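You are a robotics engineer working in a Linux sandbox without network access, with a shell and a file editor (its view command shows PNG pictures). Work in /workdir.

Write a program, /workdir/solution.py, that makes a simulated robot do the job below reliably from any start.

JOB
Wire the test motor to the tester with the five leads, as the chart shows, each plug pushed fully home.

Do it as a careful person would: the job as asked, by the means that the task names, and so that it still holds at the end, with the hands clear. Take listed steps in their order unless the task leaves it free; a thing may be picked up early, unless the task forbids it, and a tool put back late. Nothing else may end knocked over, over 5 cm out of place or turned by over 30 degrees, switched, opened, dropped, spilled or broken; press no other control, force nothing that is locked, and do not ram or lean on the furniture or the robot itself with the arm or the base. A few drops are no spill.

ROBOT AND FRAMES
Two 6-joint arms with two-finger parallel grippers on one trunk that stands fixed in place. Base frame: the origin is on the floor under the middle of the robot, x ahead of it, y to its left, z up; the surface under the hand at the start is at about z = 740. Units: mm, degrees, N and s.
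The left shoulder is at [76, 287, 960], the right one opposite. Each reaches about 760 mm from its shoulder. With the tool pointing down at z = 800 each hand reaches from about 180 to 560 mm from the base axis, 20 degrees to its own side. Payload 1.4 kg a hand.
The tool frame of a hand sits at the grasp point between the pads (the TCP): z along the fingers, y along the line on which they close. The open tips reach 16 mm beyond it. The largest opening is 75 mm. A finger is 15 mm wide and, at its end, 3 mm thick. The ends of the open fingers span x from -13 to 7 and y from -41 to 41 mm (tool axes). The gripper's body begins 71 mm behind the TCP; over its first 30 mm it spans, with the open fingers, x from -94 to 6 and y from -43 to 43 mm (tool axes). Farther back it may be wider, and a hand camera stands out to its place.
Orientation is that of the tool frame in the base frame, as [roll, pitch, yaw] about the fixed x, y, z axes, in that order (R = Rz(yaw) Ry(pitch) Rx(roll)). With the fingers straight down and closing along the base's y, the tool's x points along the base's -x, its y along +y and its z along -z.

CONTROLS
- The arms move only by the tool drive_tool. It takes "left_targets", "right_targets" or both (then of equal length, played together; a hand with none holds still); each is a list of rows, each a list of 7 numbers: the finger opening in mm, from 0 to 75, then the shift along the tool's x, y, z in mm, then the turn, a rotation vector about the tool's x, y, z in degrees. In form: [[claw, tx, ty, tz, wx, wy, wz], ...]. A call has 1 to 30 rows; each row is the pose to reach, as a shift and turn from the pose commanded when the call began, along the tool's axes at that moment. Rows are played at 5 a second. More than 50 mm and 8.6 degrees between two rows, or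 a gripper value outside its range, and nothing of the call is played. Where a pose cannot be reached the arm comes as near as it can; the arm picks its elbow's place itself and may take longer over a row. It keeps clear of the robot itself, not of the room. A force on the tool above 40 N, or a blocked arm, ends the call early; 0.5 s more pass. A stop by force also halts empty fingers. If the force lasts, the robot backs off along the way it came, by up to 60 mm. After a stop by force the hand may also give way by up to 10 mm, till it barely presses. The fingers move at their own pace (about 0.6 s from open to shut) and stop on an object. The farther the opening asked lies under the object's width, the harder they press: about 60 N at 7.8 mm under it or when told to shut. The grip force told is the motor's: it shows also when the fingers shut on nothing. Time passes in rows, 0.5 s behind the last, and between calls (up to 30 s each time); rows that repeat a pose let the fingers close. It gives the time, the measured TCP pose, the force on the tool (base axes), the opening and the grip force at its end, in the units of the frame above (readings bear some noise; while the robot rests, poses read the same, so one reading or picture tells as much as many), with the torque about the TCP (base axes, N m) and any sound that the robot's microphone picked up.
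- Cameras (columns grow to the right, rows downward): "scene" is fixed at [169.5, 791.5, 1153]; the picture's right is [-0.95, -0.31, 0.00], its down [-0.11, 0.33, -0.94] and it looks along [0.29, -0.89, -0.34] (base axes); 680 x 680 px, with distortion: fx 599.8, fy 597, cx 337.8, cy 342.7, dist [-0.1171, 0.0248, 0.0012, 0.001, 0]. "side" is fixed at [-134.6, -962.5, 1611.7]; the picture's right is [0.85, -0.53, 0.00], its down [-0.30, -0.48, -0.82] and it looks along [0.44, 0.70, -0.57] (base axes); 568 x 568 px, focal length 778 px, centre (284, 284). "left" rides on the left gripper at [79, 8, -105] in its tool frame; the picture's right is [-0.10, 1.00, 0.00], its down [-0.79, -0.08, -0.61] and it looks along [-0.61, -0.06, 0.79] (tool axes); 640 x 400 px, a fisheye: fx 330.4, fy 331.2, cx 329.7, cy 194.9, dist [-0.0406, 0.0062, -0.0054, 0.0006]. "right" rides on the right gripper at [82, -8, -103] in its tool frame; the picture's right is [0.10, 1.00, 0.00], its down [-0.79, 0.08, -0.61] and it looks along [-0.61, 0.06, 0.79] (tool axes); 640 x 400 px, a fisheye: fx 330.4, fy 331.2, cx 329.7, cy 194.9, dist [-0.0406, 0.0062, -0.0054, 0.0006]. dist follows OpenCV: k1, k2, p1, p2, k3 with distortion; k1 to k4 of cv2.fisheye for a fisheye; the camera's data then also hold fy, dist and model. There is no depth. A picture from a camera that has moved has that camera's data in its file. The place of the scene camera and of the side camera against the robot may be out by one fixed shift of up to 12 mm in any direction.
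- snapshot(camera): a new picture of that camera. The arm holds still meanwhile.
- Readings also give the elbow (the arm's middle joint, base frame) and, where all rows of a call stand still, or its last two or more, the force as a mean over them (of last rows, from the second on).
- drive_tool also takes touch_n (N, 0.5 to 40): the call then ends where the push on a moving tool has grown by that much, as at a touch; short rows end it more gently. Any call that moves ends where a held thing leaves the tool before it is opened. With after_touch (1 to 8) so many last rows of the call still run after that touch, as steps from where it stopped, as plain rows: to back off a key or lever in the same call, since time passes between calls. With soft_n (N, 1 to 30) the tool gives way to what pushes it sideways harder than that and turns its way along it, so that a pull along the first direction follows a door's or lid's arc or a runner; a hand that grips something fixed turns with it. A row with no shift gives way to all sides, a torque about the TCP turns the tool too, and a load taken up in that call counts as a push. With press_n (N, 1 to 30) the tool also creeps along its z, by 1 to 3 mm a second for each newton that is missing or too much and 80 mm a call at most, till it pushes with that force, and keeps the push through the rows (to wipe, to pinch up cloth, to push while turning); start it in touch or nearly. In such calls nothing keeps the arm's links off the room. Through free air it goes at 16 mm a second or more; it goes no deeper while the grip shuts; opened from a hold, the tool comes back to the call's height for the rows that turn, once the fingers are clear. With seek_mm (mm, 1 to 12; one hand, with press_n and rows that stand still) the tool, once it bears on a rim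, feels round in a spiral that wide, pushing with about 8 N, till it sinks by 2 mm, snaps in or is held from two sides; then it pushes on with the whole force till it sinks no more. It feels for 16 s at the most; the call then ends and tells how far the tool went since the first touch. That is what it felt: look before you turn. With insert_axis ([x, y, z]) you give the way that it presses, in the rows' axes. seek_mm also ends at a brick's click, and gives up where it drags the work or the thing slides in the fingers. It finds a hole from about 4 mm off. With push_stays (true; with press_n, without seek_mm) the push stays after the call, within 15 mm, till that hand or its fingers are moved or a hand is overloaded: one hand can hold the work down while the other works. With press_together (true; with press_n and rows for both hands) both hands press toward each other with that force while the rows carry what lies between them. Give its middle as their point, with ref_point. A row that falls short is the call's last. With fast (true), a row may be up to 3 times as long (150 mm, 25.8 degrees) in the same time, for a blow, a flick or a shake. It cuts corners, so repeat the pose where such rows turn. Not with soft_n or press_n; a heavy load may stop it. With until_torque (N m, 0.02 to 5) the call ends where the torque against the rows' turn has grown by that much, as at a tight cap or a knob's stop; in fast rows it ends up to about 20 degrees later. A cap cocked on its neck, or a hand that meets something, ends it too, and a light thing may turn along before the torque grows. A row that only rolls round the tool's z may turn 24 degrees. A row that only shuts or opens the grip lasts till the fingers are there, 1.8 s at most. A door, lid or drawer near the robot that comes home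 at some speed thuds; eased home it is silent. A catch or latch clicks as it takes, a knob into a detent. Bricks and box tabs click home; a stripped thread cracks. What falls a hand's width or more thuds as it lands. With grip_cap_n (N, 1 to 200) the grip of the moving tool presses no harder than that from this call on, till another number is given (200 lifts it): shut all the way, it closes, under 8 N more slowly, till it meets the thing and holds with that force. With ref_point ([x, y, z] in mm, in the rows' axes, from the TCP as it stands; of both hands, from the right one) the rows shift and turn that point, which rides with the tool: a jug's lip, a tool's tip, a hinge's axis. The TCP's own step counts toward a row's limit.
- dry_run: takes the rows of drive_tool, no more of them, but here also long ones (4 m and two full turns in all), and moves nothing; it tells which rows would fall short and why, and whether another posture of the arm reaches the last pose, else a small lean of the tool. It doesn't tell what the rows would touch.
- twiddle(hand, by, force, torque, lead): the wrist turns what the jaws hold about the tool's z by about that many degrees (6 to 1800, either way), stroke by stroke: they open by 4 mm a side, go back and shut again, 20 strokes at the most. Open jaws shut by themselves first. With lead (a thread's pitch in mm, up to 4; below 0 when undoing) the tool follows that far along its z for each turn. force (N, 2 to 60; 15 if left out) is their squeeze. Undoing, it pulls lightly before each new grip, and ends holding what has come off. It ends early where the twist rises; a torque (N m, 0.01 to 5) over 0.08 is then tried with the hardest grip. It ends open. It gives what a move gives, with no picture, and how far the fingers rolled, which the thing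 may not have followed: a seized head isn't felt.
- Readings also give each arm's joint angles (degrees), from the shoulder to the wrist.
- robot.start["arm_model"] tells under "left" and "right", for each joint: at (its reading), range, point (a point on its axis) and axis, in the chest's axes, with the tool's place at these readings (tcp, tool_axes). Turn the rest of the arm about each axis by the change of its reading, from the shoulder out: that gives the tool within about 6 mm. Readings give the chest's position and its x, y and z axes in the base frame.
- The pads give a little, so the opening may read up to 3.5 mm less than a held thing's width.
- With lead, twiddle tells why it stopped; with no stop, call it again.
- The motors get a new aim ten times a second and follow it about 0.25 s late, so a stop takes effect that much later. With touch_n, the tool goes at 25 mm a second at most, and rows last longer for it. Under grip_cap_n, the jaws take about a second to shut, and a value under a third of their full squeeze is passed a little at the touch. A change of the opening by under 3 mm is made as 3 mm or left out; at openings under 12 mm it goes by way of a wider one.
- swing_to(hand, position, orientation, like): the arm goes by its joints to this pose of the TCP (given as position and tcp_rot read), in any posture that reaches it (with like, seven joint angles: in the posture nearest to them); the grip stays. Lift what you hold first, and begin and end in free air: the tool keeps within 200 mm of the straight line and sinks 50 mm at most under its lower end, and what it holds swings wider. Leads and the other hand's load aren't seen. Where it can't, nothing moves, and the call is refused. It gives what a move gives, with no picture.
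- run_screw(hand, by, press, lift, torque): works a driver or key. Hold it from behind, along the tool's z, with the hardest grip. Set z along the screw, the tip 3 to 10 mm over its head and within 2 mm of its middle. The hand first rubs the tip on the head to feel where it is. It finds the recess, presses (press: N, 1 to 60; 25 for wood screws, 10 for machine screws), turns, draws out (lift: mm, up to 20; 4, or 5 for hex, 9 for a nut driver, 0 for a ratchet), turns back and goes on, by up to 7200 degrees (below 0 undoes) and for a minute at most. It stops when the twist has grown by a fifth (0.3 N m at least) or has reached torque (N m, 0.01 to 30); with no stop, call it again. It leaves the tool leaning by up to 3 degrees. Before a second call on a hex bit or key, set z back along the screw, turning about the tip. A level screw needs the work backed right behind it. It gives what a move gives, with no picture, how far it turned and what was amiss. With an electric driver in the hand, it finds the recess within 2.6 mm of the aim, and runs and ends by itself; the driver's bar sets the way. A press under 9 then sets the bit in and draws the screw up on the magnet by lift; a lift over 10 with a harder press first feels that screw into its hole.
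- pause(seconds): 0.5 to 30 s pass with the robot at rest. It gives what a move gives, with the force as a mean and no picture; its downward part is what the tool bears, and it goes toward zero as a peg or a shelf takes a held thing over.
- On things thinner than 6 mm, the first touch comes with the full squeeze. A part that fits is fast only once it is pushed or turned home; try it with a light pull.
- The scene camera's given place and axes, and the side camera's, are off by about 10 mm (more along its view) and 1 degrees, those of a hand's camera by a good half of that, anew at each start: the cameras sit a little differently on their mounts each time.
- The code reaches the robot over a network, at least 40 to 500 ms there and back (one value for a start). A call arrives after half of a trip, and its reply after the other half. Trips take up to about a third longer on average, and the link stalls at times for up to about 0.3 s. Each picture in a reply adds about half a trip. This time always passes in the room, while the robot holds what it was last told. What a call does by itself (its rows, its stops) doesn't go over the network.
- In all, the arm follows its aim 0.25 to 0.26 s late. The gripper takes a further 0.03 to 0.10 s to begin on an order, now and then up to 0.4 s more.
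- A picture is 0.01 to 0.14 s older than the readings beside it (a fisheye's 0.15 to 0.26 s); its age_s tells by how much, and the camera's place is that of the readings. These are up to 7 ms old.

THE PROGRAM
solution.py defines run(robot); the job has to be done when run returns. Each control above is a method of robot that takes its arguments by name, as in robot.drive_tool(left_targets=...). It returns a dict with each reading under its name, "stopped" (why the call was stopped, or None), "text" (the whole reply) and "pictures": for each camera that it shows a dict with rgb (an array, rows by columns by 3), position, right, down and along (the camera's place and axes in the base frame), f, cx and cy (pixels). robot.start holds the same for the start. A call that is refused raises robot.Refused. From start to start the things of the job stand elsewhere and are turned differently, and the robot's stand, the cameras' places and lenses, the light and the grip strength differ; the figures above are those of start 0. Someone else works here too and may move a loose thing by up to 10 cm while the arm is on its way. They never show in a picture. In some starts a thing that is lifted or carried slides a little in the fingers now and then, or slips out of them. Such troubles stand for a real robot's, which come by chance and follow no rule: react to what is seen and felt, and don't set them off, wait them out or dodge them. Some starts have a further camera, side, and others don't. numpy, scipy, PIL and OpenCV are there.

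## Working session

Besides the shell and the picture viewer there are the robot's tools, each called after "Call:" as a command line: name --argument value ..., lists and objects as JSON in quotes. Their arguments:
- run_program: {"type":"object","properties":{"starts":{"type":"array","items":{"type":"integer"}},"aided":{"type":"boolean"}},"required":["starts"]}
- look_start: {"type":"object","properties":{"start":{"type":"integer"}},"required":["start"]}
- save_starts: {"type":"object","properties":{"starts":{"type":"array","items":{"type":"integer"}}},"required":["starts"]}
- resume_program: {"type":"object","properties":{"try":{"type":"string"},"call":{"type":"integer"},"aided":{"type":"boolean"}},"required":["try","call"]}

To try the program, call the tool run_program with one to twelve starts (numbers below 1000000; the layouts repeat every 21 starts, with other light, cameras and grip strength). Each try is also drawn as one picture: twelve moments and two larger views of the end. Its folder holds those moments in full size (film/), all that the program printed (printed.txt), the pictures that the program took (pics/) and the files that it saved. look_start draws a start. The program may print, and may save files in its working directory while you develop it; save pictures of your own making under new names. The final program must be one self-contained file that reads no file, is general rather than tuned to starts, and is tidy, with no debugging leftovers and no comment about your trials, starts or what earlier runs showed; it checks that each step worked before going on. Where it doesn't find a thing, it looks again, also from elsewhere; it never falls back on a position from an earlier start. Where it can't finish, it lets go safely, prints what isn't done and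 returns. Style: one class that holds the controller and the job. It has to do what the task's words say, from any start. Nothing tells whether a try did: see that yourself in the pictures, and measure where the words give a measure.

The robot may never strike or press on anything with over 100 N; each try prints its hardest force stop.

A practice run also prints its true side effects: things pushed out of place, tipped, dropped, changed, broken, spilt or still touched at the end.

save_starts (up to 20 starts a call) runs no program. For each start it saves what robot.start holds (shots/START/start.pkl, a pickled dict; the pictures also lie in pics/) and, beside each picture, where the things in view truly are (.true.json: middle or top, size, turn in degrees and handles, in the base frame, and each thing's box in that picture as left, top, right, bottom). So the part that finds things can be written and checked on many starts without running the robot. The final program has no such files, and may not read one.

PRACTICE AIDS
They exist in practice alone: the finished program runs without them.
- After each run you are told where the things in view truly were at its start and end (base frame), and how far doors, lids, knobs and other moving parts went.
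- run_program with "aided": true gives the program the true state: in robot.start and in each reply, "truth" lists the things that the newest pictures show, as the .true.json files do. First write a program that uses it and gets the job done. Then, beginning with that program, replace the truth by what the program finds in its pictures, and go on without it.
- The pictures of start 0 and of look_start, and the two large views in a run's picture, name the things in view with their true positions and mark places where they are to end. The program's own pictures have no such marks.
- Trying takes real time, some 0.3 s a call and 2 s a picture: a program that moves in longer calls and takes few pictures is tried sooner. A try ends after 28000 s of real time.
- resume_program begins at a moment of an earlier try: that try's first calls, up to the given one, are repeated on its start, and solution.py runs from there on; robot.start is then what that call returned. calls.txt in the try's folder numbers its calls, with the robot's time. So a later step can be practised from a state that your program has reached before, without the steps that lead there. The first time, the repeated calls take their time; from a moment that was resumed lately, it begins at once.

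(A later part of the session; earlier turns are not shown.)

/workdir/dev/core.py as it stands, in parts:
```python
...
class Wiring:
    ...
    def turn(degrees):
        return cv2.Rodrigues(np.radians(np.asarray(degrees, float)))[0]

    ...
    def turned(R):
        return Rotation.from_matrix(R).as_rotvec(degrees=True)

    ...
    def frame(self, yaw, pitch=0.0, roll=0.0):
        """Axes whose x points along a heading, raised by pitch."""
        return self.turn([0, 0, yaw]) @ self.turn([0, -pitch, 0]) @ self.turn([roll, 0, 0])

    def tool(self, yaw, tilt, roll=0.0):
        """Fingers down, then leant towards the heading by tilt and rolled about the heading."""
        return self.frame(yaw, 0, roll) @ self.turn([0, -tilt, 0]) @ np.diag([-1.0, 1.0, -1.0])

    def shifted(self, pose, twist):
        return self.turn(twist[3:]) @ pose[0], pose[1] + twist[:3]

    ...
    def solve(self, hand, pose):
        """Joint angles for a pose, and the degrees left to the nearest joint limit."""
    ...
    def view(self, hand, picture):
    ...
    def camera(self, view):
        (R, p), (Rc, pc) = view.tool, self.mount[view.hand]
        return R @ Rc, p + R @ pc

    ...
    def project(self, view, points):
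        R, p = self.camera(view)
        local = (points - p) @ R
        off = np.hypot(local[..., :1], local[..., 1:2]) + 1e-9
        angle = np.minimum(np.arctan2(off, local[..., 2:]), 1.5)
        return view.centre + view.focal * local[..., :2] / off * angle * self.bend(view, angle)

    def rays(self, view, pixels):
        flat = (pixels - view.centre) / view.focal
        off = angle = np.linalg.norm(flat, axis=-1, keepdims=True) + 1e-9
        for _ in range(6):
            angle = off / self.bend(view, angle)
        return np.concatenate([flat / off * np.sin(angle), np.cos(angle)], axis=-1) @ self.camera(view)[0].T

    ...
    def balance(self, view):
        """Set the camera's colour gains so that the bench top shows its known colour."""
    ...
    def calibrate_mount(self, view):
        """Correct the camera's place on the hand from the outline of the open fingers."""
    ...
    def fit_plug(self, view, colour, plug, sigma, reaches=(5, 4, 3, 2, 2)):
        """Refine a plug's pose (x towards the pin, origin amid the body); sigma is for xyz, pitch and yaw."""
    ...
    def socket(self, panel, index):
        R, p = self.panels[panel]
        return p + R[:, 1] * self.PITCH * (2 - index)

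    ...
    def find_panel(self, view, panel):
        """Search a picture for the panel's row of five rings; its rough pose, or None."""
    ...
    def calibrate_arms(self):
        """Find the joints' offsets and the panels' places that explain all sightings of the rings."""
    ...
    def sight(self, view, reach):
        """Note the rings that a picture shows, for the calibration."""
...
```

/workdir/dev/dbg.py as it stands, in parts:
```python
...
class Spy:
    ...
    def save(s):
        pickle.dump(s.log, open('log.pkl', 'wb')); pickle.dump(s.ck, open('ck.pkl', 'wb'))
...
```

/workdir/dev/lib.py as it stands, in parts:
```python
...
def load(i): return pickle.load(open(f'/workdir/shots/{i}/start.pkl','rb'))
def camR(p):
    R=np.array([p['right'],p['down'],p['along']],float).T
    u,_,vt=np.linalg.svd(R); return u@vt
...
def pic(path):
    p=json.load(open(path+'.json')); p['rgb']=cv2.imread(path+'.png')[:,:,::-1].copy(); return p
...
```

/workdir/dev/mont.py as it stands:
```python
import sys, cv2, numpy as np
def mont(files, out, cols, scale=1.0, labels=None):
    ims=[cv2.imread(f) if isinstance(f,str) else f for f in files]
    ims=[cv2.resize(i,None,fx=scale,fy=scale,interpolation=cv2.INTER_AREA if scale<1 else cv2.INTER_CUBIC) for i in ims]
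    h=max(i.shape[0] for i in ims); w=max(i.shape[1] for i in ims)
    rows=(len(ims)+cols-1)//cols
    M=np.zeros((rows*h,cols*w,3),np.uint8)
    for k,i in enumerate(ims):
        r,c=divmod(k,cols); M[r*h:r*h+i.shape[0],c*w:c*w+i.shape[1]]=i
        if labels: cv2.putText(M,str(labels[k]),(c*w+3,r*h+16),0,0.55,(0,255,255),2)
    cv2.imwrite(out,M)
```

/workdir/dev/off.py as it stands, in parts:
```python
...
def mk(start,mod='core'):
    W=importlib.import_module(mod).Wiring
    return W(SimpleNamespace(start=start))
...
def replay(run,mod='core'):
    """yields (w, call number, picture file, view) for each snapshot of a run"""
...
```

View /workdir/view/a.png

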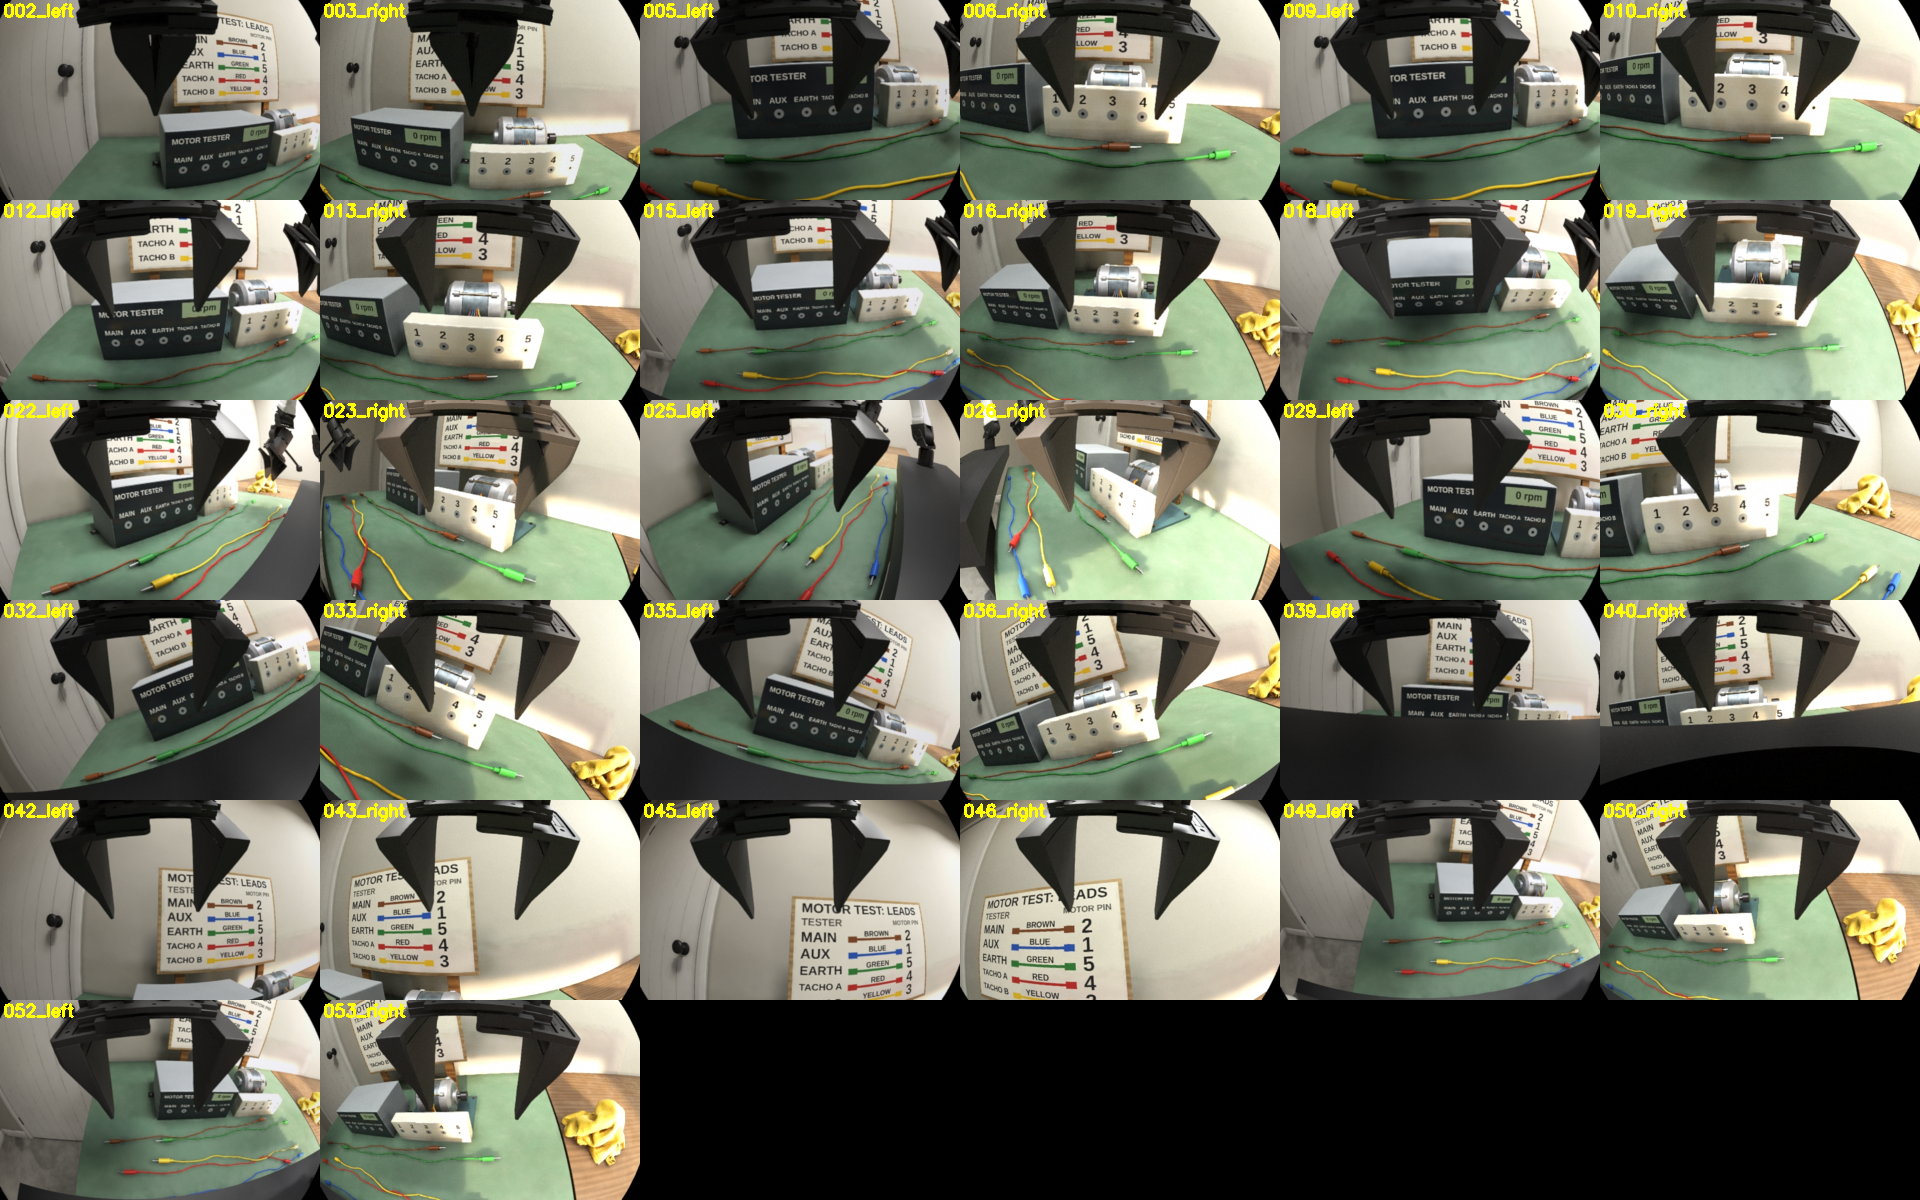

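```bash
cd /workdir/dev && cat >> off.py <<'E'
def views(run,mod='core'):
    """w, list of (call, view, picture, file) with offsets zero"""
    w,start,log,fs=replay(run,mod)
    for h in w.HANDS:
        v=w.view(h,start['pictures'][h]); w.balance(v); w.calibrate_mount(v)
    out=[]; fs=list(fs)
    for e in log:
        n,name,k,r=e[:4]
        if name=='snapshot':
            f=fs.pop(0); p=pic(f)
            if k['camera'] in w.HANDS: v=w.view(k['camera'],p); v.state=w.state; v.truth=r.get('truth'); v.n=n; v.file=f; out.append(v)
        elif 'left_position' in r: w.state=r
    return w,out
E
cat > an2.py <<'E'
from off import *
import time
for s in (0,2,13):
    w,V=views('017_start%d'%s if s!=1 else '')
    for v,pn in zip(V[:2],('tester','motor')): w.panels[pn]=w.find_panel(v,pn)
    keep=dict(w.panels)
    for v,pn in zip(V[:2],('tester','motor')):
        w.panels={pn:keep[pn]}; w.sight(v,10)
    w.panels=keep; w.calibrate_arms()
    for k in range(2,len(V),2):
        for v in V[k:k+2]:
            v.tool=w.shifted(v.reading,v.jacobian@w.offsets[v.hand]); w.sight(v,14)
        if k in (2,6,8,12,16): w.calibrate_arms()
    # plug truth sightings
    P=[]
    sol=w.calibrate_arms(); print(s,len(w.sightings),sol.cost,w.offsets,w.panels['tester'][1],w.panels['motor'][1])
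    for v,seen in w.sightings:
        pl=[]
        for t in v.truth:
            if t['name'].endswith('plug') and t['centre'][2]<748:
                c=t['name'].split()[0]; L=[l for l in v.truth if l['name']==c+' lead']
                if not L: continue
                e=min(L[0]['corners'],key=lambda k:np.linalg.norm(np.array(k)-t['centre'])); d=np.array(t['centre'])-e
                if abs(np.linalg.norm(d)-27)>3: continue
                R=w.frame(np.degrees(np.arctan2(d[1],d[0]))); p=np.array(t['centre'])-2*R[:,0]; p[2]=746.5
                px=w.project(v,p[None])[0]
                if not(30<px[0]<610 and 20<px[1]<380): continue
                q,f=w.fit_plug(v,c,(R,p),(8,8,.3,.3,2),(9,6,4,3,2,2))
                if f.mean()>.75: pl.append((p,w.project(v,q[1][None])[0]))
        P.append(pl)
    data=[dict(hand=v.hand,reading=v.reading,J=v.jacobian,q=np.array(v.state[v.hand+'_joint angles'])[w.JOINTS],focal=v.focal,centre=v.centre,dist=v.dist,seen=seen,plugs=pl) for (v,seen),pl in zip(w.sightings,P)]
    pickle.dump((data,w.mount,w.panels),open('/workdir/dev/ba%d.pkl'%s,'wb')); print([len(p) for p in P])
E
time python3 an2.py
```

```text
0 27 83.56630772187884 {'left': array([ 0.76, -0.38,  0.39,  1.83,  2.62,  3.08]), 'right': array([-1.  , -0.08,  0.1 ,  2.77, -2.02, -2.02])} [521.95  83.61 785.  ] [ 520.87 -188.55  785.  ]
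[3, 3, 2, 1, 0, 0, 1, 0, 6, 4, 5, 4, 5, 1, 4, 2, 3, 0, 1, 2, 3, 3, 3, 8, 7, 6, 7]
2 26 107.79955197557676 {'left': array([-0.7 , -0.02,  0.2 , -1.11,  1.35,  1.78]), 'right': array([-0.76, -0.62, -0.58, -1.35, -1.59,  0.57])} [440.24 -13.48 785.  ] [ 441.18 -286.23  785.  ]
[0, 0, 1, 2, 0, 2, 2, 1, 5, 3, 5, 2, 1, 5, 1, 3, 3, 3, 1, 2, 1, 1, 7, 4, 6, 3]
13 28 57.68119465591824 {'left': array([ 0.17,  0.18, -0.17,  1.78, -1.01, -0.19]), 'right': array([ 0.33, -0.42,  0.69,  1.93,  1.77, -2.01])} [522.76  79.7  785.  ] [ 520.73 -192.42  785.  ]
[2, 3, 1, 1, 1, 1, 1, 1, 4, 3, 4, 2, 5, 5, 4, 4, 2, 2, 1, 1, 3, 2, 2, 2, 7, 7, 8, 7]
real	0m33.172s
user	0m45.057s
sys	0m0.402s
```

```bash
cd /workdir/dev && cat > an3.py <<'E'
from off import *
from scipy.optimize import least_squares
for s in (0,2,13):
  data,mount,panels=pickle.load(open('ba%d.pkl'%s,'rb')); w=mk(load(s)); 
  for model in ('J','JR','JRT','JRTG'):
   for useplugs in (0,1):
    sig=np.r_[[.7,.7,.7,2.5,2.5,2.5],[.6]*3 if 'R' in model else [1e-4]*3,[3]*3 if 'T' in model else [1e-4]*3,[1]*3 if 'G' in model else [1e-4]*3]
    def res(x,stat=False):
        X=x[:30].reshape(2,15)*sig; out=[x[:30]]; rr=[];pp=[]
        for n,k in (('tester',30),('motor',33)): w.panels[n]=w.frame(x[k+2]),np.r_[x[k:k+2],785+x[36]]
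        out.append(x[36:37]/(.01 if not useplugs else 2))
        for d in data:
            i=w.HANDS.index(d['hand']); o=X[i]; Rc,pc=mount[d['hand']]
            D=w.turn(o[6:9]); f=np.array([0,0,0.]); w.mount[d['hand']]=(D@Rc,f+D@(pc-f)+o[9:12])
            J=d['J']; grav=np.degrees(J[2])/400; off=o[:6].copy(); off[1:4]+=o[12:15]*grav[1:4]
            v=SimpleNamespace(tool=w.shifted(d['reading'],J@off),**d)
            m=(w.project(v,np.array([w.socket(*k) for k in d['seen']]))-list(d['seen'].values())).ravel(); rr.append(m)
            if d['plugs']: pp.append((w.project(v,np.array([p for p,_ in d['plugs']]))-[u for _,u in d['plugs']]).ravel())
        rr=np.concatenate(rr); pp=np.concatenate(pp)
        if stat: return X,np.median(abs(rr))*1.48,np.median(abs(pp))*1.48
        g=lambda m:m/(1+(m/3)**2)**.25
        return np.concatenate(out+[g(rr/2)]+([g(pp/2)] if useplugs else []))
    x0=np.r_[np.zeros(30),panels['tester'][1][:2],0,panels['motor'][1][:2],0,0]
    r=least_squares(res,x0,max_nfev=15); X,a,b=res(r.x,True)
    print(s,model,useplugs,'rings %.2f plugs %.2f'%(a,b),r.x[30:])
    if useplugs: print('     ',X[0],'\n     ',X[1])
E
time python3 an3.py
```

```text
0 J 0 rings 1.40 plugs 8.12 [ 518.4    83.86    0.03  517.76 -187.45   -0.35   -0.  ]
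0 J 1 rings 1.94 plugs 2.33 [ 528.06   86.51    0.31  527.61 -188.14   -0.51    3.25]
      [ 0.08 -0.61  0.74  0.8   2.62  2.4  -0.   -0.   -0.   -0.    0.   -0.   -0.   -0.   -0.  ] 
      [-1.64 -0.   -0.04  1.93 -2.67 -2.84  0.   -0.    0.   -0.   -0.   -0.    0.   -0.   -0.  ]
0 JR 0 rings 1.01 plugs 7.96 [ 517.07   85.42    0.09  517.55 -184.99    0.09    0.  ]
0 JR 1 rings 1.41 plugs 2.03 [ 526.24   85.45    0.11  526.21 -187.58   -0.15    4.8 ]
      [ 0.34 -0.76  0.82  1.16  2.21  2.98 -0.67 -1.22  0.2  -0.   -0.   -0.    0.   -0.   -0.  ] 
      [-1.4  -0.41  0.2   2.25 -2.91 -2.63  0.82 -0.82 -0.07 -0.   -0.   -0.    0.   -0.   -0.  ]
0 JRT 0 rings 0.91 plugs 9.30 [ 515.59   85.85    0.07  515.79 -185.67    0.07    0.  ]
0 JRT 1 rings 1.43 plugs 1.95 [ 526.3    84.85    0.09  526.29 -187.73   -0.09    4.38]
      [ 0.24 -0.48  0.71  1.17  2.19  2.64 -0.77 -1.07 -0.16 -0.44 -1.89 -1.97  0.   -0.   -0.  ] 
      [-1.37 -0.06  0.17  2.13 -2.94 -2.44  0.79 -0.54 -0.21 -2.07 -0.61 -1.16  0.   -0.   -0.  ]
0 JRTG 0 rings 0.91 plugs 8.30 [ 516.64   85.96    0.1   517.17 -185.32    0.16    0.  ]
0 JRTG 1 rings 1.04 plugs 1.24 [ 528.38   84.67    0.11  528.43 -188.18   -0.03    2.82]
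      [ 0.28  0.51 -1.15  1.73  2.16  2.72 -0.77 -1.09 -0.19 -0.36 -1.1  -0.2   0.67 -1.5  -0.61] 
      [-1.35  0.83 -1.73  2.86 -2.67 -2.48  0.48 -0.54 -0.11 -1.31 -0.78  1.12  0.59 -1.15 -1.44]
2 J 0 rings 1.55 plugs 3.24 [ 432.37  -12.12    0.98  434.77 -282.92    0.12   -0.  ]
2 J 1 rings 1.61 plugs 2.11 [ 433.35  -15.94    0.33  432.56 -288.12   -0.48   -3.18]
      [-0.28  0.26 -0.13 -0.26  0.66  2.4  -0.   -0.   -0.    0.    0.   -0.   -0.   -0.   -0.  ] 
      [-1.4  -1.1   1.06 -2.14 -1.9   0.13  0.   -0.    0.   -0.   -0.   -0.   -0.   -0.   -0.  ]
2 JR 0 rings 0.99 plugs 3.45 [ 431.96   -9.14    1.22  436.73 -279.51    0.8    -0.  ]
2 JR 1 rings 1.19 plugs 1.49 [ 432.67  -16.11    0.29  432.12 -288.15   -0.32   -2.53]
      [ 0.08 -0.05  0.4  -0.65  0.43  1.53 -0.55 -0.68 -1.09  0.    0.   -0.   -0.   -0.   -0.  ] 
      [-1.03 -1.3   1.25 -2.08 -1.74 -0.98  0.19 -0.49  1.35  0.   -0.   -0.   -0.   -0.   -0.  ]
2 JRT 0 rings 0.76 plugs 3.77 [ 429.83   -7.67    1.19  434.51 -279.75    0.87   -0.  ]
2 JRT 1 rings 0.77 plugs 0.94 [ 431.68  -14.28    0.3   432.05 -288.14    0.08   -2.12]
      [ 0.01  0.19  0.38 -0.79  0.54  2.35 -0.25 -0.56 -0.2   1.27  2.82 -3.48 -0.   -0.   -0.  ] 
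      [-0.72 -0.14  0.81 -2.29 -1.68  0.48  0.33 -0.11  0.09  0.06 -2.59 -7.8  -0.    0.   -0.  ]
2 JRTG 0 rings 0.66 plugs 4.30 [ 430.26   -7.88    1.2   435.08 -279.73    0.95   -0.  ]
2 JRTG 1 rings 0.80 plugs 0.95 [ 431.83  -14.88    0.22  431.98 -288.31    0.07   -2.08]
      [ 0.05 -0.56  0.46 -0.63  0.51  2.49 -0.59 -0.31 -0.14  1.01  1.56 -2.82 -0.66  0.31 -1.35] 
      [-0.73 -0.39  0.78 -2.26 -1.67  0.51  0.34 -0.06  0.09 -0.26 -2.53 -7.62 -0.41 -0.04 -0.03]
13 J 0 rings 1.07 plugs 7.92 [ 520.55   79.25   -0.18  518.44 -192.68   -0.52   -0.  ]
13 J 1 rings 1.31 plugs 2.05 [ 527.12   85.56    0.36  527.4  -188.21   -0.18    1.9 ]
      [-0.76  0.01  0.08  1.22 -1.16 -0.66 -0.   -0.   -0.   -0.    0.   -0.   -0.   -0.   -0.  ] 
      [ 0.21  0.04  0.13  1.33  1.26 -2.61  0.   -0.   -0.   -0.    0.   -0.    0.   -0.   -0.  ]
13 JR 0 rings 0.91 plugs 7.18 [ 520.     79.65   -0.29  518.01 -191.6    -0.39   -0.  ]
13 JR 1 rings 1.22 plugs 1.85 [ 526.33   85.14    0.14  526.67 -187.53    0.03    2.56]
      [-0.6  -0.15  0.29  1.21 -1.38 -0.84 -0.48 -0.53 -0.29  0.    0.   -0.    0.   -0.   -0.  ] 
      [ 0.31 -0.14  0.29  1.51  1.   -1.43  0.74 -0.7  -1.03 -0.    0.    0.    0.   -0.   -0.  ]
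13 JRT 0 rings 0.87 plugs 7.39 [ 519.19   81.13   -0.29  517.2  -190.85   -0.37   -0.  ]
13 JRT 1 rings 1.14 plugs 1.68 [ 527.01   84.72    0.01  526.49 -187.55   -0.07    2.34]
      [-0.6   0.22  0.07  1.16 -1.38 -0.5  -0.53 -0.33  0.05 -0.56  0.34 -2.36  0.   -0.   -0.  ] 
      [ 0.19  0.02  0.48  1.33  0.91 -2.27  0.71 -0.32 -0.23 -3.06  1.4  -0.55  0.   -0.   -0.  ]
13 JRTG 0 rings 0.88 plugs 6.83 [ 519.97   80.74   -0.3   518.06 -190.93   -0.3    -0.  ]
13 JRTG 1 rings 1.03 plugs 1.05 [ 528.93   84.96    0.07  528.46 -187.85   -0.05    1.01]
      [-0.62  0.67 -1.01  1.57 -1.36 -0.51 -0.47 -0.29  0.01 -0.3   0.85 -0.84  0.25 -0.66 -0.76] 
      [ 0.3   0.69 -1.38  2.1   1.18 -2.2   0.43 -0.29 -0.17 -2.56  0.78  1.76  0.49 -1.3  -1.13]
real	0m21.698s
user	0m40.656s
sys	0m0.060s
```

```bash
cd /workdir/dev && cat > an4.py <<'E'
from off import *
from scipy.optimize import least_squares
S=(0,2,13); DD=[pickle.load(open('ba%d.pkl'%s,'rb')) for s in S]; w=mk(load(0))
sig=np.r_[[.7,.7,.7,2,2,2],[.6]*3,[2,2,4]]
def res(x,stat=False,free=False,G=None):
    out=[x[:72]]; rr=[];pp=[]; g=x[72:77] if G is None else G
    for si,(data,mount,panels) in enumerate(DD):
        X=x[24*si:24*si+24].reshape(2,12)*sig; sh=np.array([-100,-100,0])*(si==1)+(x[80+3*si:83+3*si]*[1,1,0] if free else x[77:80])
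        w.panels={'tester':(np.eye(3),np.array([532,85,785.])+sh),'motor':(np.eye(3),np.array([532,-188,785.])+sh)}
        for d in data:
            i=w.HANDS.index(d['hand']); o=X[i]; Rc,pc=mount[d['hand']]
            D=w.turn(o[6:9]); w.mount[d['hand']]=(D@Rc,D@pc+Rc@o[9:12])
            J=d['J']; grav=np.degrees(J[2])/400; off=o[:6].copy(); off[1:5]+=g[:4]*grav[1:5]; off[1]+=g[4]*np.sin(np.radians(d['q'][1]))
            v=SimpleNamespace(tool=w.shifted(d['reading'],J@off),**d)
            rr.append((w.project(v,np.array([w.socket(*k) for k in d['seen']]))-list(d['seen'].values())).ravel())
            if d['plugs']: pp.append((w.project(v,np.array([p for p,_ in d['plugs']]))-[u for _,u in d['plugs']]).ravel())
    rr=np.concatenate(rr); pp=np.concatenate(pp)
    if stat: return np.median(abs(rr))*1.48,np.median(abs(pp))*1.48
    f=lambda m:m/(1+(m/3)**2)**.25
    return np.concatenate(out+[x[72:]/(30 if free else 5),f(rr/1.5)]+([] if free else [f(pp/1.5)]))
r=least_squares(res,np.zeros(80),max_nfev=12); print(res(r.x,True),r.x[72:]); print((r.x[:72].reshape(6,12)*sig))
G=r.x[72:77]
r=least_squares(res,np.r_[r.x,np.zeros(9)],max_nfev=12,kwargs=dict(free=True,G=G)); print(res(r.x,True,True,G),r.x[80:]); print((r.x[:72].reshape(6,12)*sig))
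E
time python3 an4.py
```

```text
(np.float64(1.0857332199897178), np.float64(1.1821906798554038)) [-1.42  0.73 -0.87  0.38 -1.38 -2.04 -0.33  0.04]
[[ 0.15 -0.12 -0.02  1.63  2.12  2.71 -0.69 -0.76 -0.2  -1.17  2.85 -0.97]
 [-1.46  0.27 -0.55  2.55 -2.8  -2.43  0.51 -0.37 -0.19 -1.17  2.57  1.05]
 [ 0.1  -0.48  0.01 -0.18  0.05  2.34 -0.69 -0.93 -0.31  3.07  0.37 -2.87]
 [-0.28 -1.58  1.08 -1.81 -1.24  0.84  0.12 -0.17  0.24 -3.24  3.81 -6.84]
 [-0.63  0.09 -0.49  1.71 -1.36 -0.48 -0.4  -0.28 -0.02  1.18  1.44 -1.07]
 [ 0.21 -0.14 -0.02  1.82  1.11 -2.14  0.43 -0.25 -0.29  0.11  2.52  2.21]]
(np.float64(0.9391924612973059), np.float64(3.930233085263776)) [-8.26 -1.27 -0.    5.7  -0.46 -0.   -5.29 -3.3   0.  ]
[[ 0.64 -0.57  0.64  1.65  2.1   3.03 -0.65 -0.9  -0.29 -0.35  2.15 -1.69]
 [-1.24 -0.24  0.05  2.73 -2.48 -2.2   0.42 -0.52 -0.15 -0.95  1.82 -2.08]
 [-0.51 -0.04 -0.26 -0.61  0.19  2.02 -0.61 -0.58 -0.25  2.06  2.43 -1.89]
 [-0.58 -0.92  0.24 -1.67 -1.52  0.6   0.29 -0.42  0.25 -2.51  3.5  -3.28]
 [-0.27  0.06 -0.5   2.01 -1.46 -0.16 -0.38 -0.33 -0.04  0.58  1.55 -0.79]
 [ 0.21 -0.57  0.47  1.83  1.37 -2.2   0.32 -0.33 -0.2  -0.81  1.58  0.6 ]]
real	0m11.219s
user	0m12.931s
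sys	0m0.052s
```

```bash
cd /workdir/dev && python3 - <<'E'
from off import *
w,V=views('017_start2')
w.offsets={'left':np.array([0,0,.2,-.7,.5,2.3]),'right':np.array([-.7,-.1,.8,-2.2,-1.7,.5])}
rows=[]
for v in V:
    if v.file[-9:] in ('/039_left','/049_left','/052_left','/035_left','/032_left') or v.file[-9:] in ('040_right','036_right'):
        v.tool=w.shifted(v.reading,v.jacobian@w.offsets[v.hand]); eye=w.camera(v)[1]
        for col in (200,300,400):
            g=v.rgb[:260,col].mean(1); green=(v.rgb[:260,col,1]-v.rgb[:260,col,0])
            r=np.argmax((green>9)|(g>75))
            if r>2:
                d=w.rays(v,np.array([[col,r]],float))[0]; print(v.file[-9:],col,r,eye,d); rows.append((eye,d))
A=np.array([[d[2],-d[0]] for e,d in rows]); b=np.array([d[2]*e[0]-d[0]*e[2] for e,d in rows])
x=np.linalg.lstsq(A,b,rcond=None)[0]; print(x,A@x-b)
p=load(0)['pictures']['scene']
for uv in ((498,610),(518,273)):
    d=rays(p,uv)[0]@camR(p).T; print(p['position']+d*(x[1]-p['position'][2])/d[2])
for e in pickle.load(open('../runs/017_start2/log.pkl','rb'))[33:37]:
    if e[1]=='drive_tool': print(e[4]['left'][1],e[3]['left_position'],e[3]['text'][-200:])
E
```

```text
/032_left 200 115 [116.4   51.73 893.76] [ 0.8  -0.22 -0.56]
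/032_left 300 75 [116.4   51.73 893.76] [ 0.82  0.1  -0.57]
/032_left 400 44 [116.4   51.73 893.76] [ 0.75  0.4  -0.52]
/035_left 200 34 [117.05  70.28 895.33] [ 0.67 -0.57 -0.48]
/035_left 300 47 [117.05  70.28 895.33] [ 0.78 -0.3  -0.56]
/035_left 400 70 [117.05  70.28 895.33] [ 0.81  0.   -0.59]
/039_left 200 166 [ 84.4   51.6  877.61] [ 0.88 -0.44 -0.19]
/039_left 300 166 [ 84.4   51.6  877.61] [ 0.97 -0.15 -0.22]
/039_left 400 168 [ 84.4   51.6  877.61] [ 0.96  0.15 -0.23]
040_right 200 169 [ 135.87 -358.07  861.43] [ 0.93 -0.28 -0.23]
040_right 300 159 [ 135.87 -358.07  861.43] [ 0.97  0.02 -0.24]
040_right 400 152 [ 135.87 -358.07  861.43] [ 0.92  0.32 -0.23]
/049_left 400 4 [ 106.97  158.98 1149.45] [ 0.19  0.12 -0.97]
[167.16 857.31] [ 0.72  0.91  0.85  1.71  1.66  1.49  2.42  1.71  0.86 -3.41 -3.56 -3.35 -2.64]
[160.94 477.42 857.31]
[ 183.91 -504.5   857.31]
[248.18  27.3  830.45] [216.9, 46.9, 862.0] n about the tool's z of: [40.0, -30.0]
right joints allow a turn about the tool's z of: [90.0, -70.0]
chest position: [0.0, -0.1, 960.0]
chest axes: [[1.0, 0.0, 0.0], [0.0, 1.0, 0.0], [0.0, 0.0, 1.0]]
[ 358.18   47.3  1000.45] [327.0, 79.9, 1017.6] bout the tool's z of: [160.0, -80.0]
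right joints allow a turn about the tool's z of: [130.0, -110.0]
chest position: [0.0, -0.1, 960.0]
chest axes: [[1.0, 0.0, 0.0], [0.0, 1.0, 0.0], [0.0, 0.0, 1.0]]
```

```bash
cd /workdir/dev && python3 - <<'E'
from off import *
import os
ALL={}
for s in range(21):
    T=[]
    for f in glob.glob(f'../shots/{s}/pics/*.true.json'):
        j=json.load(open(f)); j=j['things'] if isinstance(j,dict) else j
        for t in j:
            if not any(t['name']==u['name'] and t['centre']==u['centre'] for u in T): T.append(t)
    sh=[t['centre'] for t in T if 'shirt' in t['name']]
    out=[]
    for t in T:
        if t['name'].endswith('plug'):
            c=t['name'].split()[0]; L=[l for l in T if l['name']==c+' lead'][0]
            e=min(L['corners'],key=lambda k:np.linalg.norm(np.array(k)-t['centre'])); d=np.array(t['centre'])-e
            out.append((c,np.array(t['centre']),np.degrees(np.arctan2(d[1],d[0]))))
    ALL[s]=(np.array(sh[0][:2])-[525,-686] if sh else None,out)
    print(s,ALL[s][0],' '.join('%s(%d,%d,%d)'%(c[:2],p[0],p[1],a) for c,p,a in sorted(out,key=lambda o:o[1][0])))
pickle.dump(ALL,open('layouts.pkl','wb'))
E
```

```text
0 None bl(283,81,113) re(316,330,92) re(322,-215,-85) ye(409,346,85) br(421,-287,-90) br(426,261,87) bl(429,-448,-77) ye(456,-189,-61) gr(472,234,92) gr(488,-314,-87)
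1 None bl(286,-361,-92) bl(303,186,87) ye(373,109,92) ye(390,-439,-87) br(408,-269,-105) re(426,180,92) re(437,-365,-90) br(462,275,85) gr(486,137,94) gr(528,-410,-85)
2 None bl(179,103,92) re(201,-338,-113) bl(205,-445,-87) ye(246,-435,-94) re(258,199,90) ye(288,107,85) br(352,242,96) gr(353,92,92) gr(375,-456,-87) br(403,-304,-85)
3 None re(183,-443,-94) bl(203,-350,-98) re(220,104,85) ye(279,41,98) bl(281,192,81) gr(345,160,96) ye(358,-502,-81) gr(380,-387,-92) br(387,19,92) br(431,-526,-83)
4 None bl(243,-205,-92) bl(249,343,90) re(266,227,90) re(278,-321,-90) ye(324,215,92) ye(341,-332,-87) gr(392,-356,-94) gr(417,191,87) br(429,-438,-90) br(432,110,87)
5 None bl(179,-364,-92) bl(185,184,90) re(246,125,90) re(253,-423,-87) ye(253,210,87) br(303,-282,-96) br(307,252,92) gr(342,-421,-90) ye(370,-310,-81) gr(395,118,85)
6 None bl(288,-270,-92) bl(297,278,90) re(329,174,90) re(329,-374,-90) ye(379,313,102) gr(435,-259,-100) br(487,-441,-92) ye(489,-222,-81) br(523,103,87) gr(537,279,79)
7 None re(304,404,96) bl(307,-362,-92) bl(315,186,90) re(350,-142,-85) br(383,379,92) br(415,-168,-85) gr(470,225,100) ye(488,-216,-85) gr(505,-315,-87) ye(509,322,90)
8 [ 0. 50.] br(330,381,100) re(346,-156,-81) bl(349,165,90) ye(365,260,94) bl(377,-382,-87) ye(378,-288,-87) re(399,374,87) br(415,-162,-81) gr(484,347,92) gr(506,-201,-87)
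9 [ 0. 50.] bl(284,-234,-92) bl(292,314,90) re(336,137,102) ye(406,359,98) br(415,-204,-90) re(458,-397,-77) br(459,341,83) gr(469,240,92) ye(485,-183,-83) gr(486,-306,-85)
10 None bl(232,148,90) bl(244,-400,-90) re(300,-265,-96) re(352,280,85) gr(389,-366,-94) ye(389,230,100) br(431,-230,-90) gr(434,177,83) br(440,302,90) ye(454,-308,-79)
11 None bl(193,-469,-92) bl(208,78,90) re(251,-399,-90) re(253,149,90) ye(337,-436,-92) ye(348,111,87) gr(359,26,87) br(380,-375,-92) br(399,173,87) gr(428,-507,-85)
12 None bl(283,-409,-94) bl(310,138,87) ye(389,-489,-90) br(397,187,92) ye(401,58,87) br(424,-361,-85) re(438,-521,-94) gr(454,45,83) re(491,25,87) gr(526,-490,-81)
13 None bl(279,201,92) bl(284,-347,-90) re(308,121,118) ye(329,282,96) re(387,-404,-81) ye(390,-257,-87) gr(472,-230,-72) br(490,211,90) br(494,-334,-92) gr(547,299,74)
14 None bl(282,105,92) re(286,293,96) bl(302,-442,-87) re(352,-251,-83) ye(368,130,90) ye(373,-418,-90) br(414,206,98) gr(491,-472,-92) gr(499,76,90) br(522,-330,-81)
15 None bl(250,194,90) bl(261,-354,-87) ye(266,335,98) re(296,-184,-102) ye(358,-187,-81) br(359,183,94) br(368,-365,-90) re(431,347,77) gr(446,-238,-94) gr(493,307,77)
16 None re(277,244,90) re(281,-304,-90) bl(316,68,94) bl(344,-479,-87) ye(389,-434,-92) ye(399,114,87) gr(446,111,96) gr(500,-435,-85) br(511,215,87) br(519,-332,-85)
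17 None bl(234,267,90) bl(241,-281,-90) ye(278,-289,-96) ye(344,254,83) br(354,-147,-92) br(370,400,87) re(389,-222,-92) re(414,325,85) gr(436,-143,-90) gr(441,405,87)
18 None bl(298,-294,-92) bl(312,253,90) re(363,-250,-92) re(386,297,87) ye(400,105,87) br(418,238,92) br(426,-310,-92) ye(437,-441,-85) gr(477,254,94) gr(519,-292,-85)
19 None bl(260,-363,-98) re(272,-173,-94) ye(322,-262,-94) br(336,403,92) ye(358,285,96) br(375,-141,-85) re(404,353,77) bl(418,145,36) gr(450,188,92) gr(465,-360,-87)
20 None bl(295,-316,-90) bl(296,232,90) re(348,-312,-90) re(353,236,90) ye(362,113,98) ye(445,-428,-77) gr(461,208,87) gr(484,-335,-74) br(495,144,90) br(495,-404,-92)
```

```bash
cd /workdir
cat > dev/exp.py <<'E'
def run(robot):
    robot=Spy(robot); w=Wiring(robot); robot.w=w
    def dry(h,poses):
        R0,p0=w.aim[h]
        rows=[[24.0,*(R0.T@(p-p0)).tolist(),*w.turned(R0.T@R).tolist()] for R,p in poses]
        t=time.time(); r=robot.dry_run(**{h+'_targets':rows}); return r,time.time()-t
    first=True
    for h,pos,yaw in (('right',[179,-364],-92),('right',[205,-445],-87),('left',[249,343],90),('right',[179,103],92)):
      for roll in (0,15,30,45):
        sg=1 if yaw>0 else -1
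        R=w.tool(yaw,38,roll*sg); p=A([*pos,740.])-w.frame(yaw)[:,0]*9-R@w.FINGERTIP
        r,t=dry(h,[(R,p+[60,0,200]),(R,p-R[:,2]*60),(R,p)])
        if first: print({k:v for k,v in r.items()}); first=False
        print(h,pos,roll,R[:,2],'%.0f'%w.solve(h,(R,p))[1],'%.1fs'%t,r['text'][:330].replace('\n',' | '))
    robot.save()
E
cat dev/core.py dev/dbg.py dev/exp.py > solution.py; cd dev; python3 - <<'E'
from off import *
s=load(2); mont([s['pictures'][k]['rgb'][:,:,::-1].copy() for k in s['pictures'] if k in('scene','side')]+[load(5)['pictures']['scene']['rgb'][:,:,::-1].copy()],'../view/a.png',3,1.0)
E
```

```text
(no output)
```

Call:
run_program --starts '[2]' --aided true

```text
start 2: the program ran to its end; ended at 2 s after 16 calls; force stops 0; side effects: none; picture: runs/018_start2/film.png
truly, at the start (base frame, mm): brown lead middle [378.0, -31.0, 742.0]; brown plug middle [352.0, 242.0, 746.0], turned -19.0 degrees; brown plug middle [403.0, -304.0, 746.0], turned -32.0 degrees; blue lead middle [192.0, -171.0, 742.0]; blue plug middle [179.0, 103.0, 746.0], turned -9.0 degrees; blue plug middle [205.0, -445.0, 746.0], turned -148.0 degrees; green lead middle [364.0, -182.0, 742.0]; green plug middle [353.0, 92.0, 746.0], turned -6.0 degrees; green plug middle [375.0, -456.0, 746.0], turned -160.0 degrees; red lead middle [250.0, -74.0, 743.0]; red plug middle [258.0, 199.0, 746.0], turned -178.0 degrees; red plug middle [201.0, -338.0, 750.0], turned -37.0 degrees; yellow lead middle [264.0, -164.0, 743.0]; yellow plug middle [288.0, 107.0, 746.0], turned -7.0 degrees; yellow plug middle [246.0, -435.0, 746.0], turned -19.0 degrees
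truly, at the end (base frame, mm): brown lead middle [378.0, -31.0, 742.0]; brown plug middle [352.0, 242.0, 746.0], turned -19.0 degrees; brown plug middle [403.0, -304.0, 746.0], turned -32.0 degrees; blue lead middle [192.0, -171.0, 742.0]; blue plug middle [179.0, 103.0, 746.0], turned -9.0 degrees; blue plug middle [205.0, -445.0, 746.0], turned -148.0 degrees; green lead middle [364.0, -182.0, 742.0]; green plug middle [353.0, 92.0, 746.0], turned -6.0 degrees; green plug middle [375.0, -456.0, 746.0], turned -160.0 degrees; red lead middle [250.0, -74.0, 743.0]; red plug middle [258.0, 199.0, 746.0], turned -178.0 degrees; red plug middle [201.0, -338.0, 750.0], turned -37.0 degrees; yellow lead middle [264.0, -164.0, 743.0]; yellow plug middle [288.0, 107.0, 746.0], turned -7.0 degrees; yellow plug middle [246.0, -435.0, 746.0], turned -19.0 degrees
h the tool turned by [-8.0, 24.0, -16.0] degrees about the base axes)
right [179, -364] 45 [-0.6 -0.6 -0.6] 24 0.1s right hand would fall short: row 1, 2 (row 1: joint 4 at its end (1 is at the shoulder); short by 56.0 mm and 50.0 degrees; another posture of the arm reaches the last pose)
right [205, -445] 0 [ 0.  -0.6 -0.8] 6 0.1s right hand would fall short: row 2, 3 (row 2: the arm would meet the robot's body; short by 39.0 mm and 0.0 degrees; no clear posture reaches the last pose from here; it does with the tool turned by [-1.0, 24.0, -18.0] degrees about the base axes)
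right [205, -445] 15 [-0.2 -0.6 -0.8] 21 0.1s right hand would fall short: row 3 (row 3: the arm would meet the robot's body; short by 45.0 mm and 0.0 degrees; no clear posture reaches the last pose from here; it does with the tool turned by [-3.0, 12.0, -9.0] degrees about the base axes)
right [205, -445] 30 [-0.4 -0.6 -0.7] 35 0.1s every row is in reach
right [205, -445] 45 [-0.5 -0.6 -0.6] 40 0.1s right hand would fall short: row 1 (row 1: joint 4 at its end (1 is at the shoulder); short by 29.0 mm and 16.0 degrees; another posture of the arm reaches the last pose)
left [249, 343] 0 [ 0.   0.6 -0.8] 14 0.1s every row is in reach
left [249, 343] 15 [-0.2  0.6 -0.8] 17 0.1s every row is in reach
left [249, 343] 30 [-0.4  0.6 -0.7] 20 0.1s left hand would fall short: row 1, 2 (row 1: joint 4 at its end (1 is at the shoulder); short by 21.0 mm and 28.0 degrees; another posture of the arm reaches the last pose)
left [249, 343] 45 [-0.6  0.6 -0.6] 19 0.1s left hand would fall short: row 1, 2 (row 1: joint 4 at its end (1 is at the shoulder); short by 42.0 mm and 50.0 degrees; another posture of the arm reaches the last pose)
right [179, 103] 0 [-0.   0.6 -0.8] 47 0.2s right hand would fall short: row 2, 3 (row 2: the arm would meet the robot's body; short by 70.0 mm and 0.0 degrees; no clear posture reaches the last pose from here)
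right [179, 103] 15 [-0.2  0.6 -0.8] 54 0.2s right hand would fall short: row 2, 3 (row 2: the arm would meet the robot's body; short by 34.0 mm and 0.0 degrees; no clear posture reaches the last pose from here)
right [179, 103] 30 [-0.4  0.6 -0.7] 46 0.1s right hand would fall short: row 3 (row 3: the arm would meet the robot's body; short by 42.0 mm and 0.0 degrees; no clear posture reaches the last pose from here; it does with the tool turned by [8.0, 24.0, 16.0] degrees about the base axes)
right [179, 103] 45 [-0.6  0.6 -0.6] 33 0.1s every row is in reach
```

```bash
cd /workdir && head -c 3500 runs/018_start2/printed.txt
```

```text
{'stopped': None, 'text': "right hand would fall short: row 2, 3 (row 2: the arm would meet the robot's body; short by 70.0 mm and 0.0 degrees; no clear posture reaches the last pose from here)", 'right hand would fall short': "row 2, 3 (row 2: the arm would meet the robot's body; short by 70.0 mm and 0.0 degrees; no clear posture reaches the last pose from here)", 'truth': [{'name': 'brown lead', 'centre': [378.0, -31.0, 742.0], 'corners': [[355.0, 215.0, 746.0], [401.0, -277.0, 746.0], [401.0, -277.0, 746.0], [355.0, 215.0, 746.0]], 'top_z': 746.0}, {'name': 'brown plug', 'centre': [352.0, 242.0, 746.0], 'size': [13.0, 13.0, 58.0], 'yaw': -19.0, 'tilt': 90, 'foot_top_z': [740.0, 753.0]}, {'name': 'brown plug', 'centre': [403.0, -304.0, 746.0], 'size': [13.0, 13.0, 58.0], 'yaw': -32.0, 'tilt': 90, 'foot_top_z': [740.0, 753.0]}, {'name': 'blue lead', 'centre': [192.0, -171.0, 742.0], 'corners': [[180.0, 76.0, 746.0], [204.0, -418.0, 746.0], [204.0, -418.0, 746.0], [180.0, 76.0, 746.0]], 'top_z': 746.0}, {'name': 'blue plug', 'centre': [179.0, 103.0, 746.0], 'size': [13.0, 13.0, 58.0], 'yaw': -9.0, 'tilt': 90, 'foot_top_z': [740.0, 753.0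]}, {'name': 'blue plug', 'centre': [205.0, -445.0, 746.0], 'size': [13.0, 13.0, 58.0], 'yaw': -148.0, 'tilt': 90, 'foot_top_z': [740.0, 753.0]}, {'name': 'green lead', 'centre': [364.0, -182.0, 742.0], 'corners': [[354.0, 65.0, 746.0], [374.0, -429.0, 746.0], [374.0, -429.0, 746.0], [354.0, 65.0, 746.0]], 'top_z': 746.0}, {'name': 'green plug', 'centre': [353.0, 92.0, 746.0], 'size': [13.0, 13.0, 58.0], 'yaw': -6.0, 'tilt': 90, 'foot_top_z': [740.0, 753.0]}, {'name': 'green plug', 'centre': [375.0, -456.0, 746.0], 'size': [13.0, 13.0, 58.0], 'yaw': -160.0, 'tilt': 90, 'foot_top_z': [740.0, 753.0]}, {'name': 'red lead', 'centre': [250.0, -74.0, 743.0], 'corners': [[212.0, -313.0, 749.0], [212.0, -313.0, 749.0], [258.0, 172.0, 746.0], [258.0, 172.0, 746.0]], 'top_z': 749.0}, {'name': 'red plug', 'centre': [258.0, 199.0, 746.0], 'size': [13.0, 13.0, 58.0], 'yaw': -178.0, 'tilt': 90, 'foot_top_z': [740.0, 753.0]}, {'name': 'red plug', 'centre': [201.0, -338.0, 750.0], 'size': [13.0, 13.0, 58.0], 'yaw': -37.0, 'tilt': 93, 'foot_top_z': [741.0, 759.0]}, {'name': 'yellow lead', 'centre': [264.0, -164.0, 743.0], 'corners': [[248.0, -408.0, 746.0], [248.0, -408.0, 746.0], [286.0, 80.0, 746.0], [286.0, 80.0, 746.0]], 'top_z': 746.0}, {'name': 'yellow plug', 'centre': [288.0, 107.0, 746.0], 'size': [13.0, 13.0, 58.0], 'yaw': -7.0, 'tilt': 90, 'foot_top_z': [740.0, 753.0]}, {'name': 'yellow plug', 'centre': [246.0, -435.0, 746.0], 'size': [13.0, 13.0, 58.0], 'yaw': -19.0, 'tilt': 90, 'foot_top_z': [740.0, 753.0]}], 'pictures': {}}
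right [179, -364] 0 [-0.  -0.6 -0.8] 7 0.2s right hand would fall short: row 2, 3 (row 2: the arm would meet the robot's body; short by 70.0 mm and 0.0 degrees; no clear posture reaches the last pose from here)
right [179, -364] 15 [-0.2 -0.6 -0.8] 19 0.2s right hand would fall short: row 2, 3 (row 2: the arm would meet the robot's body; short by 35.0 mm and 0.0 degrees; no clear posture reaches the last pose from here)
right [179, -364] 30 [-0.4 -0.6 -0.7] 22 0.1s right hand would fall short: row 1, 3 (row 1: joint 4 at its end (1 is at the shoulder); short by 23.0 mm and 23.0 degrees; no clear posture reaches the last pose from here; it does with the tool turned by [-8.0, 24.0, -16.0] degrees about the base axes)
right [179, -364] 45 [-0.6 -0.6 -0.6] 24 0.1s right hand would fall short: 
```

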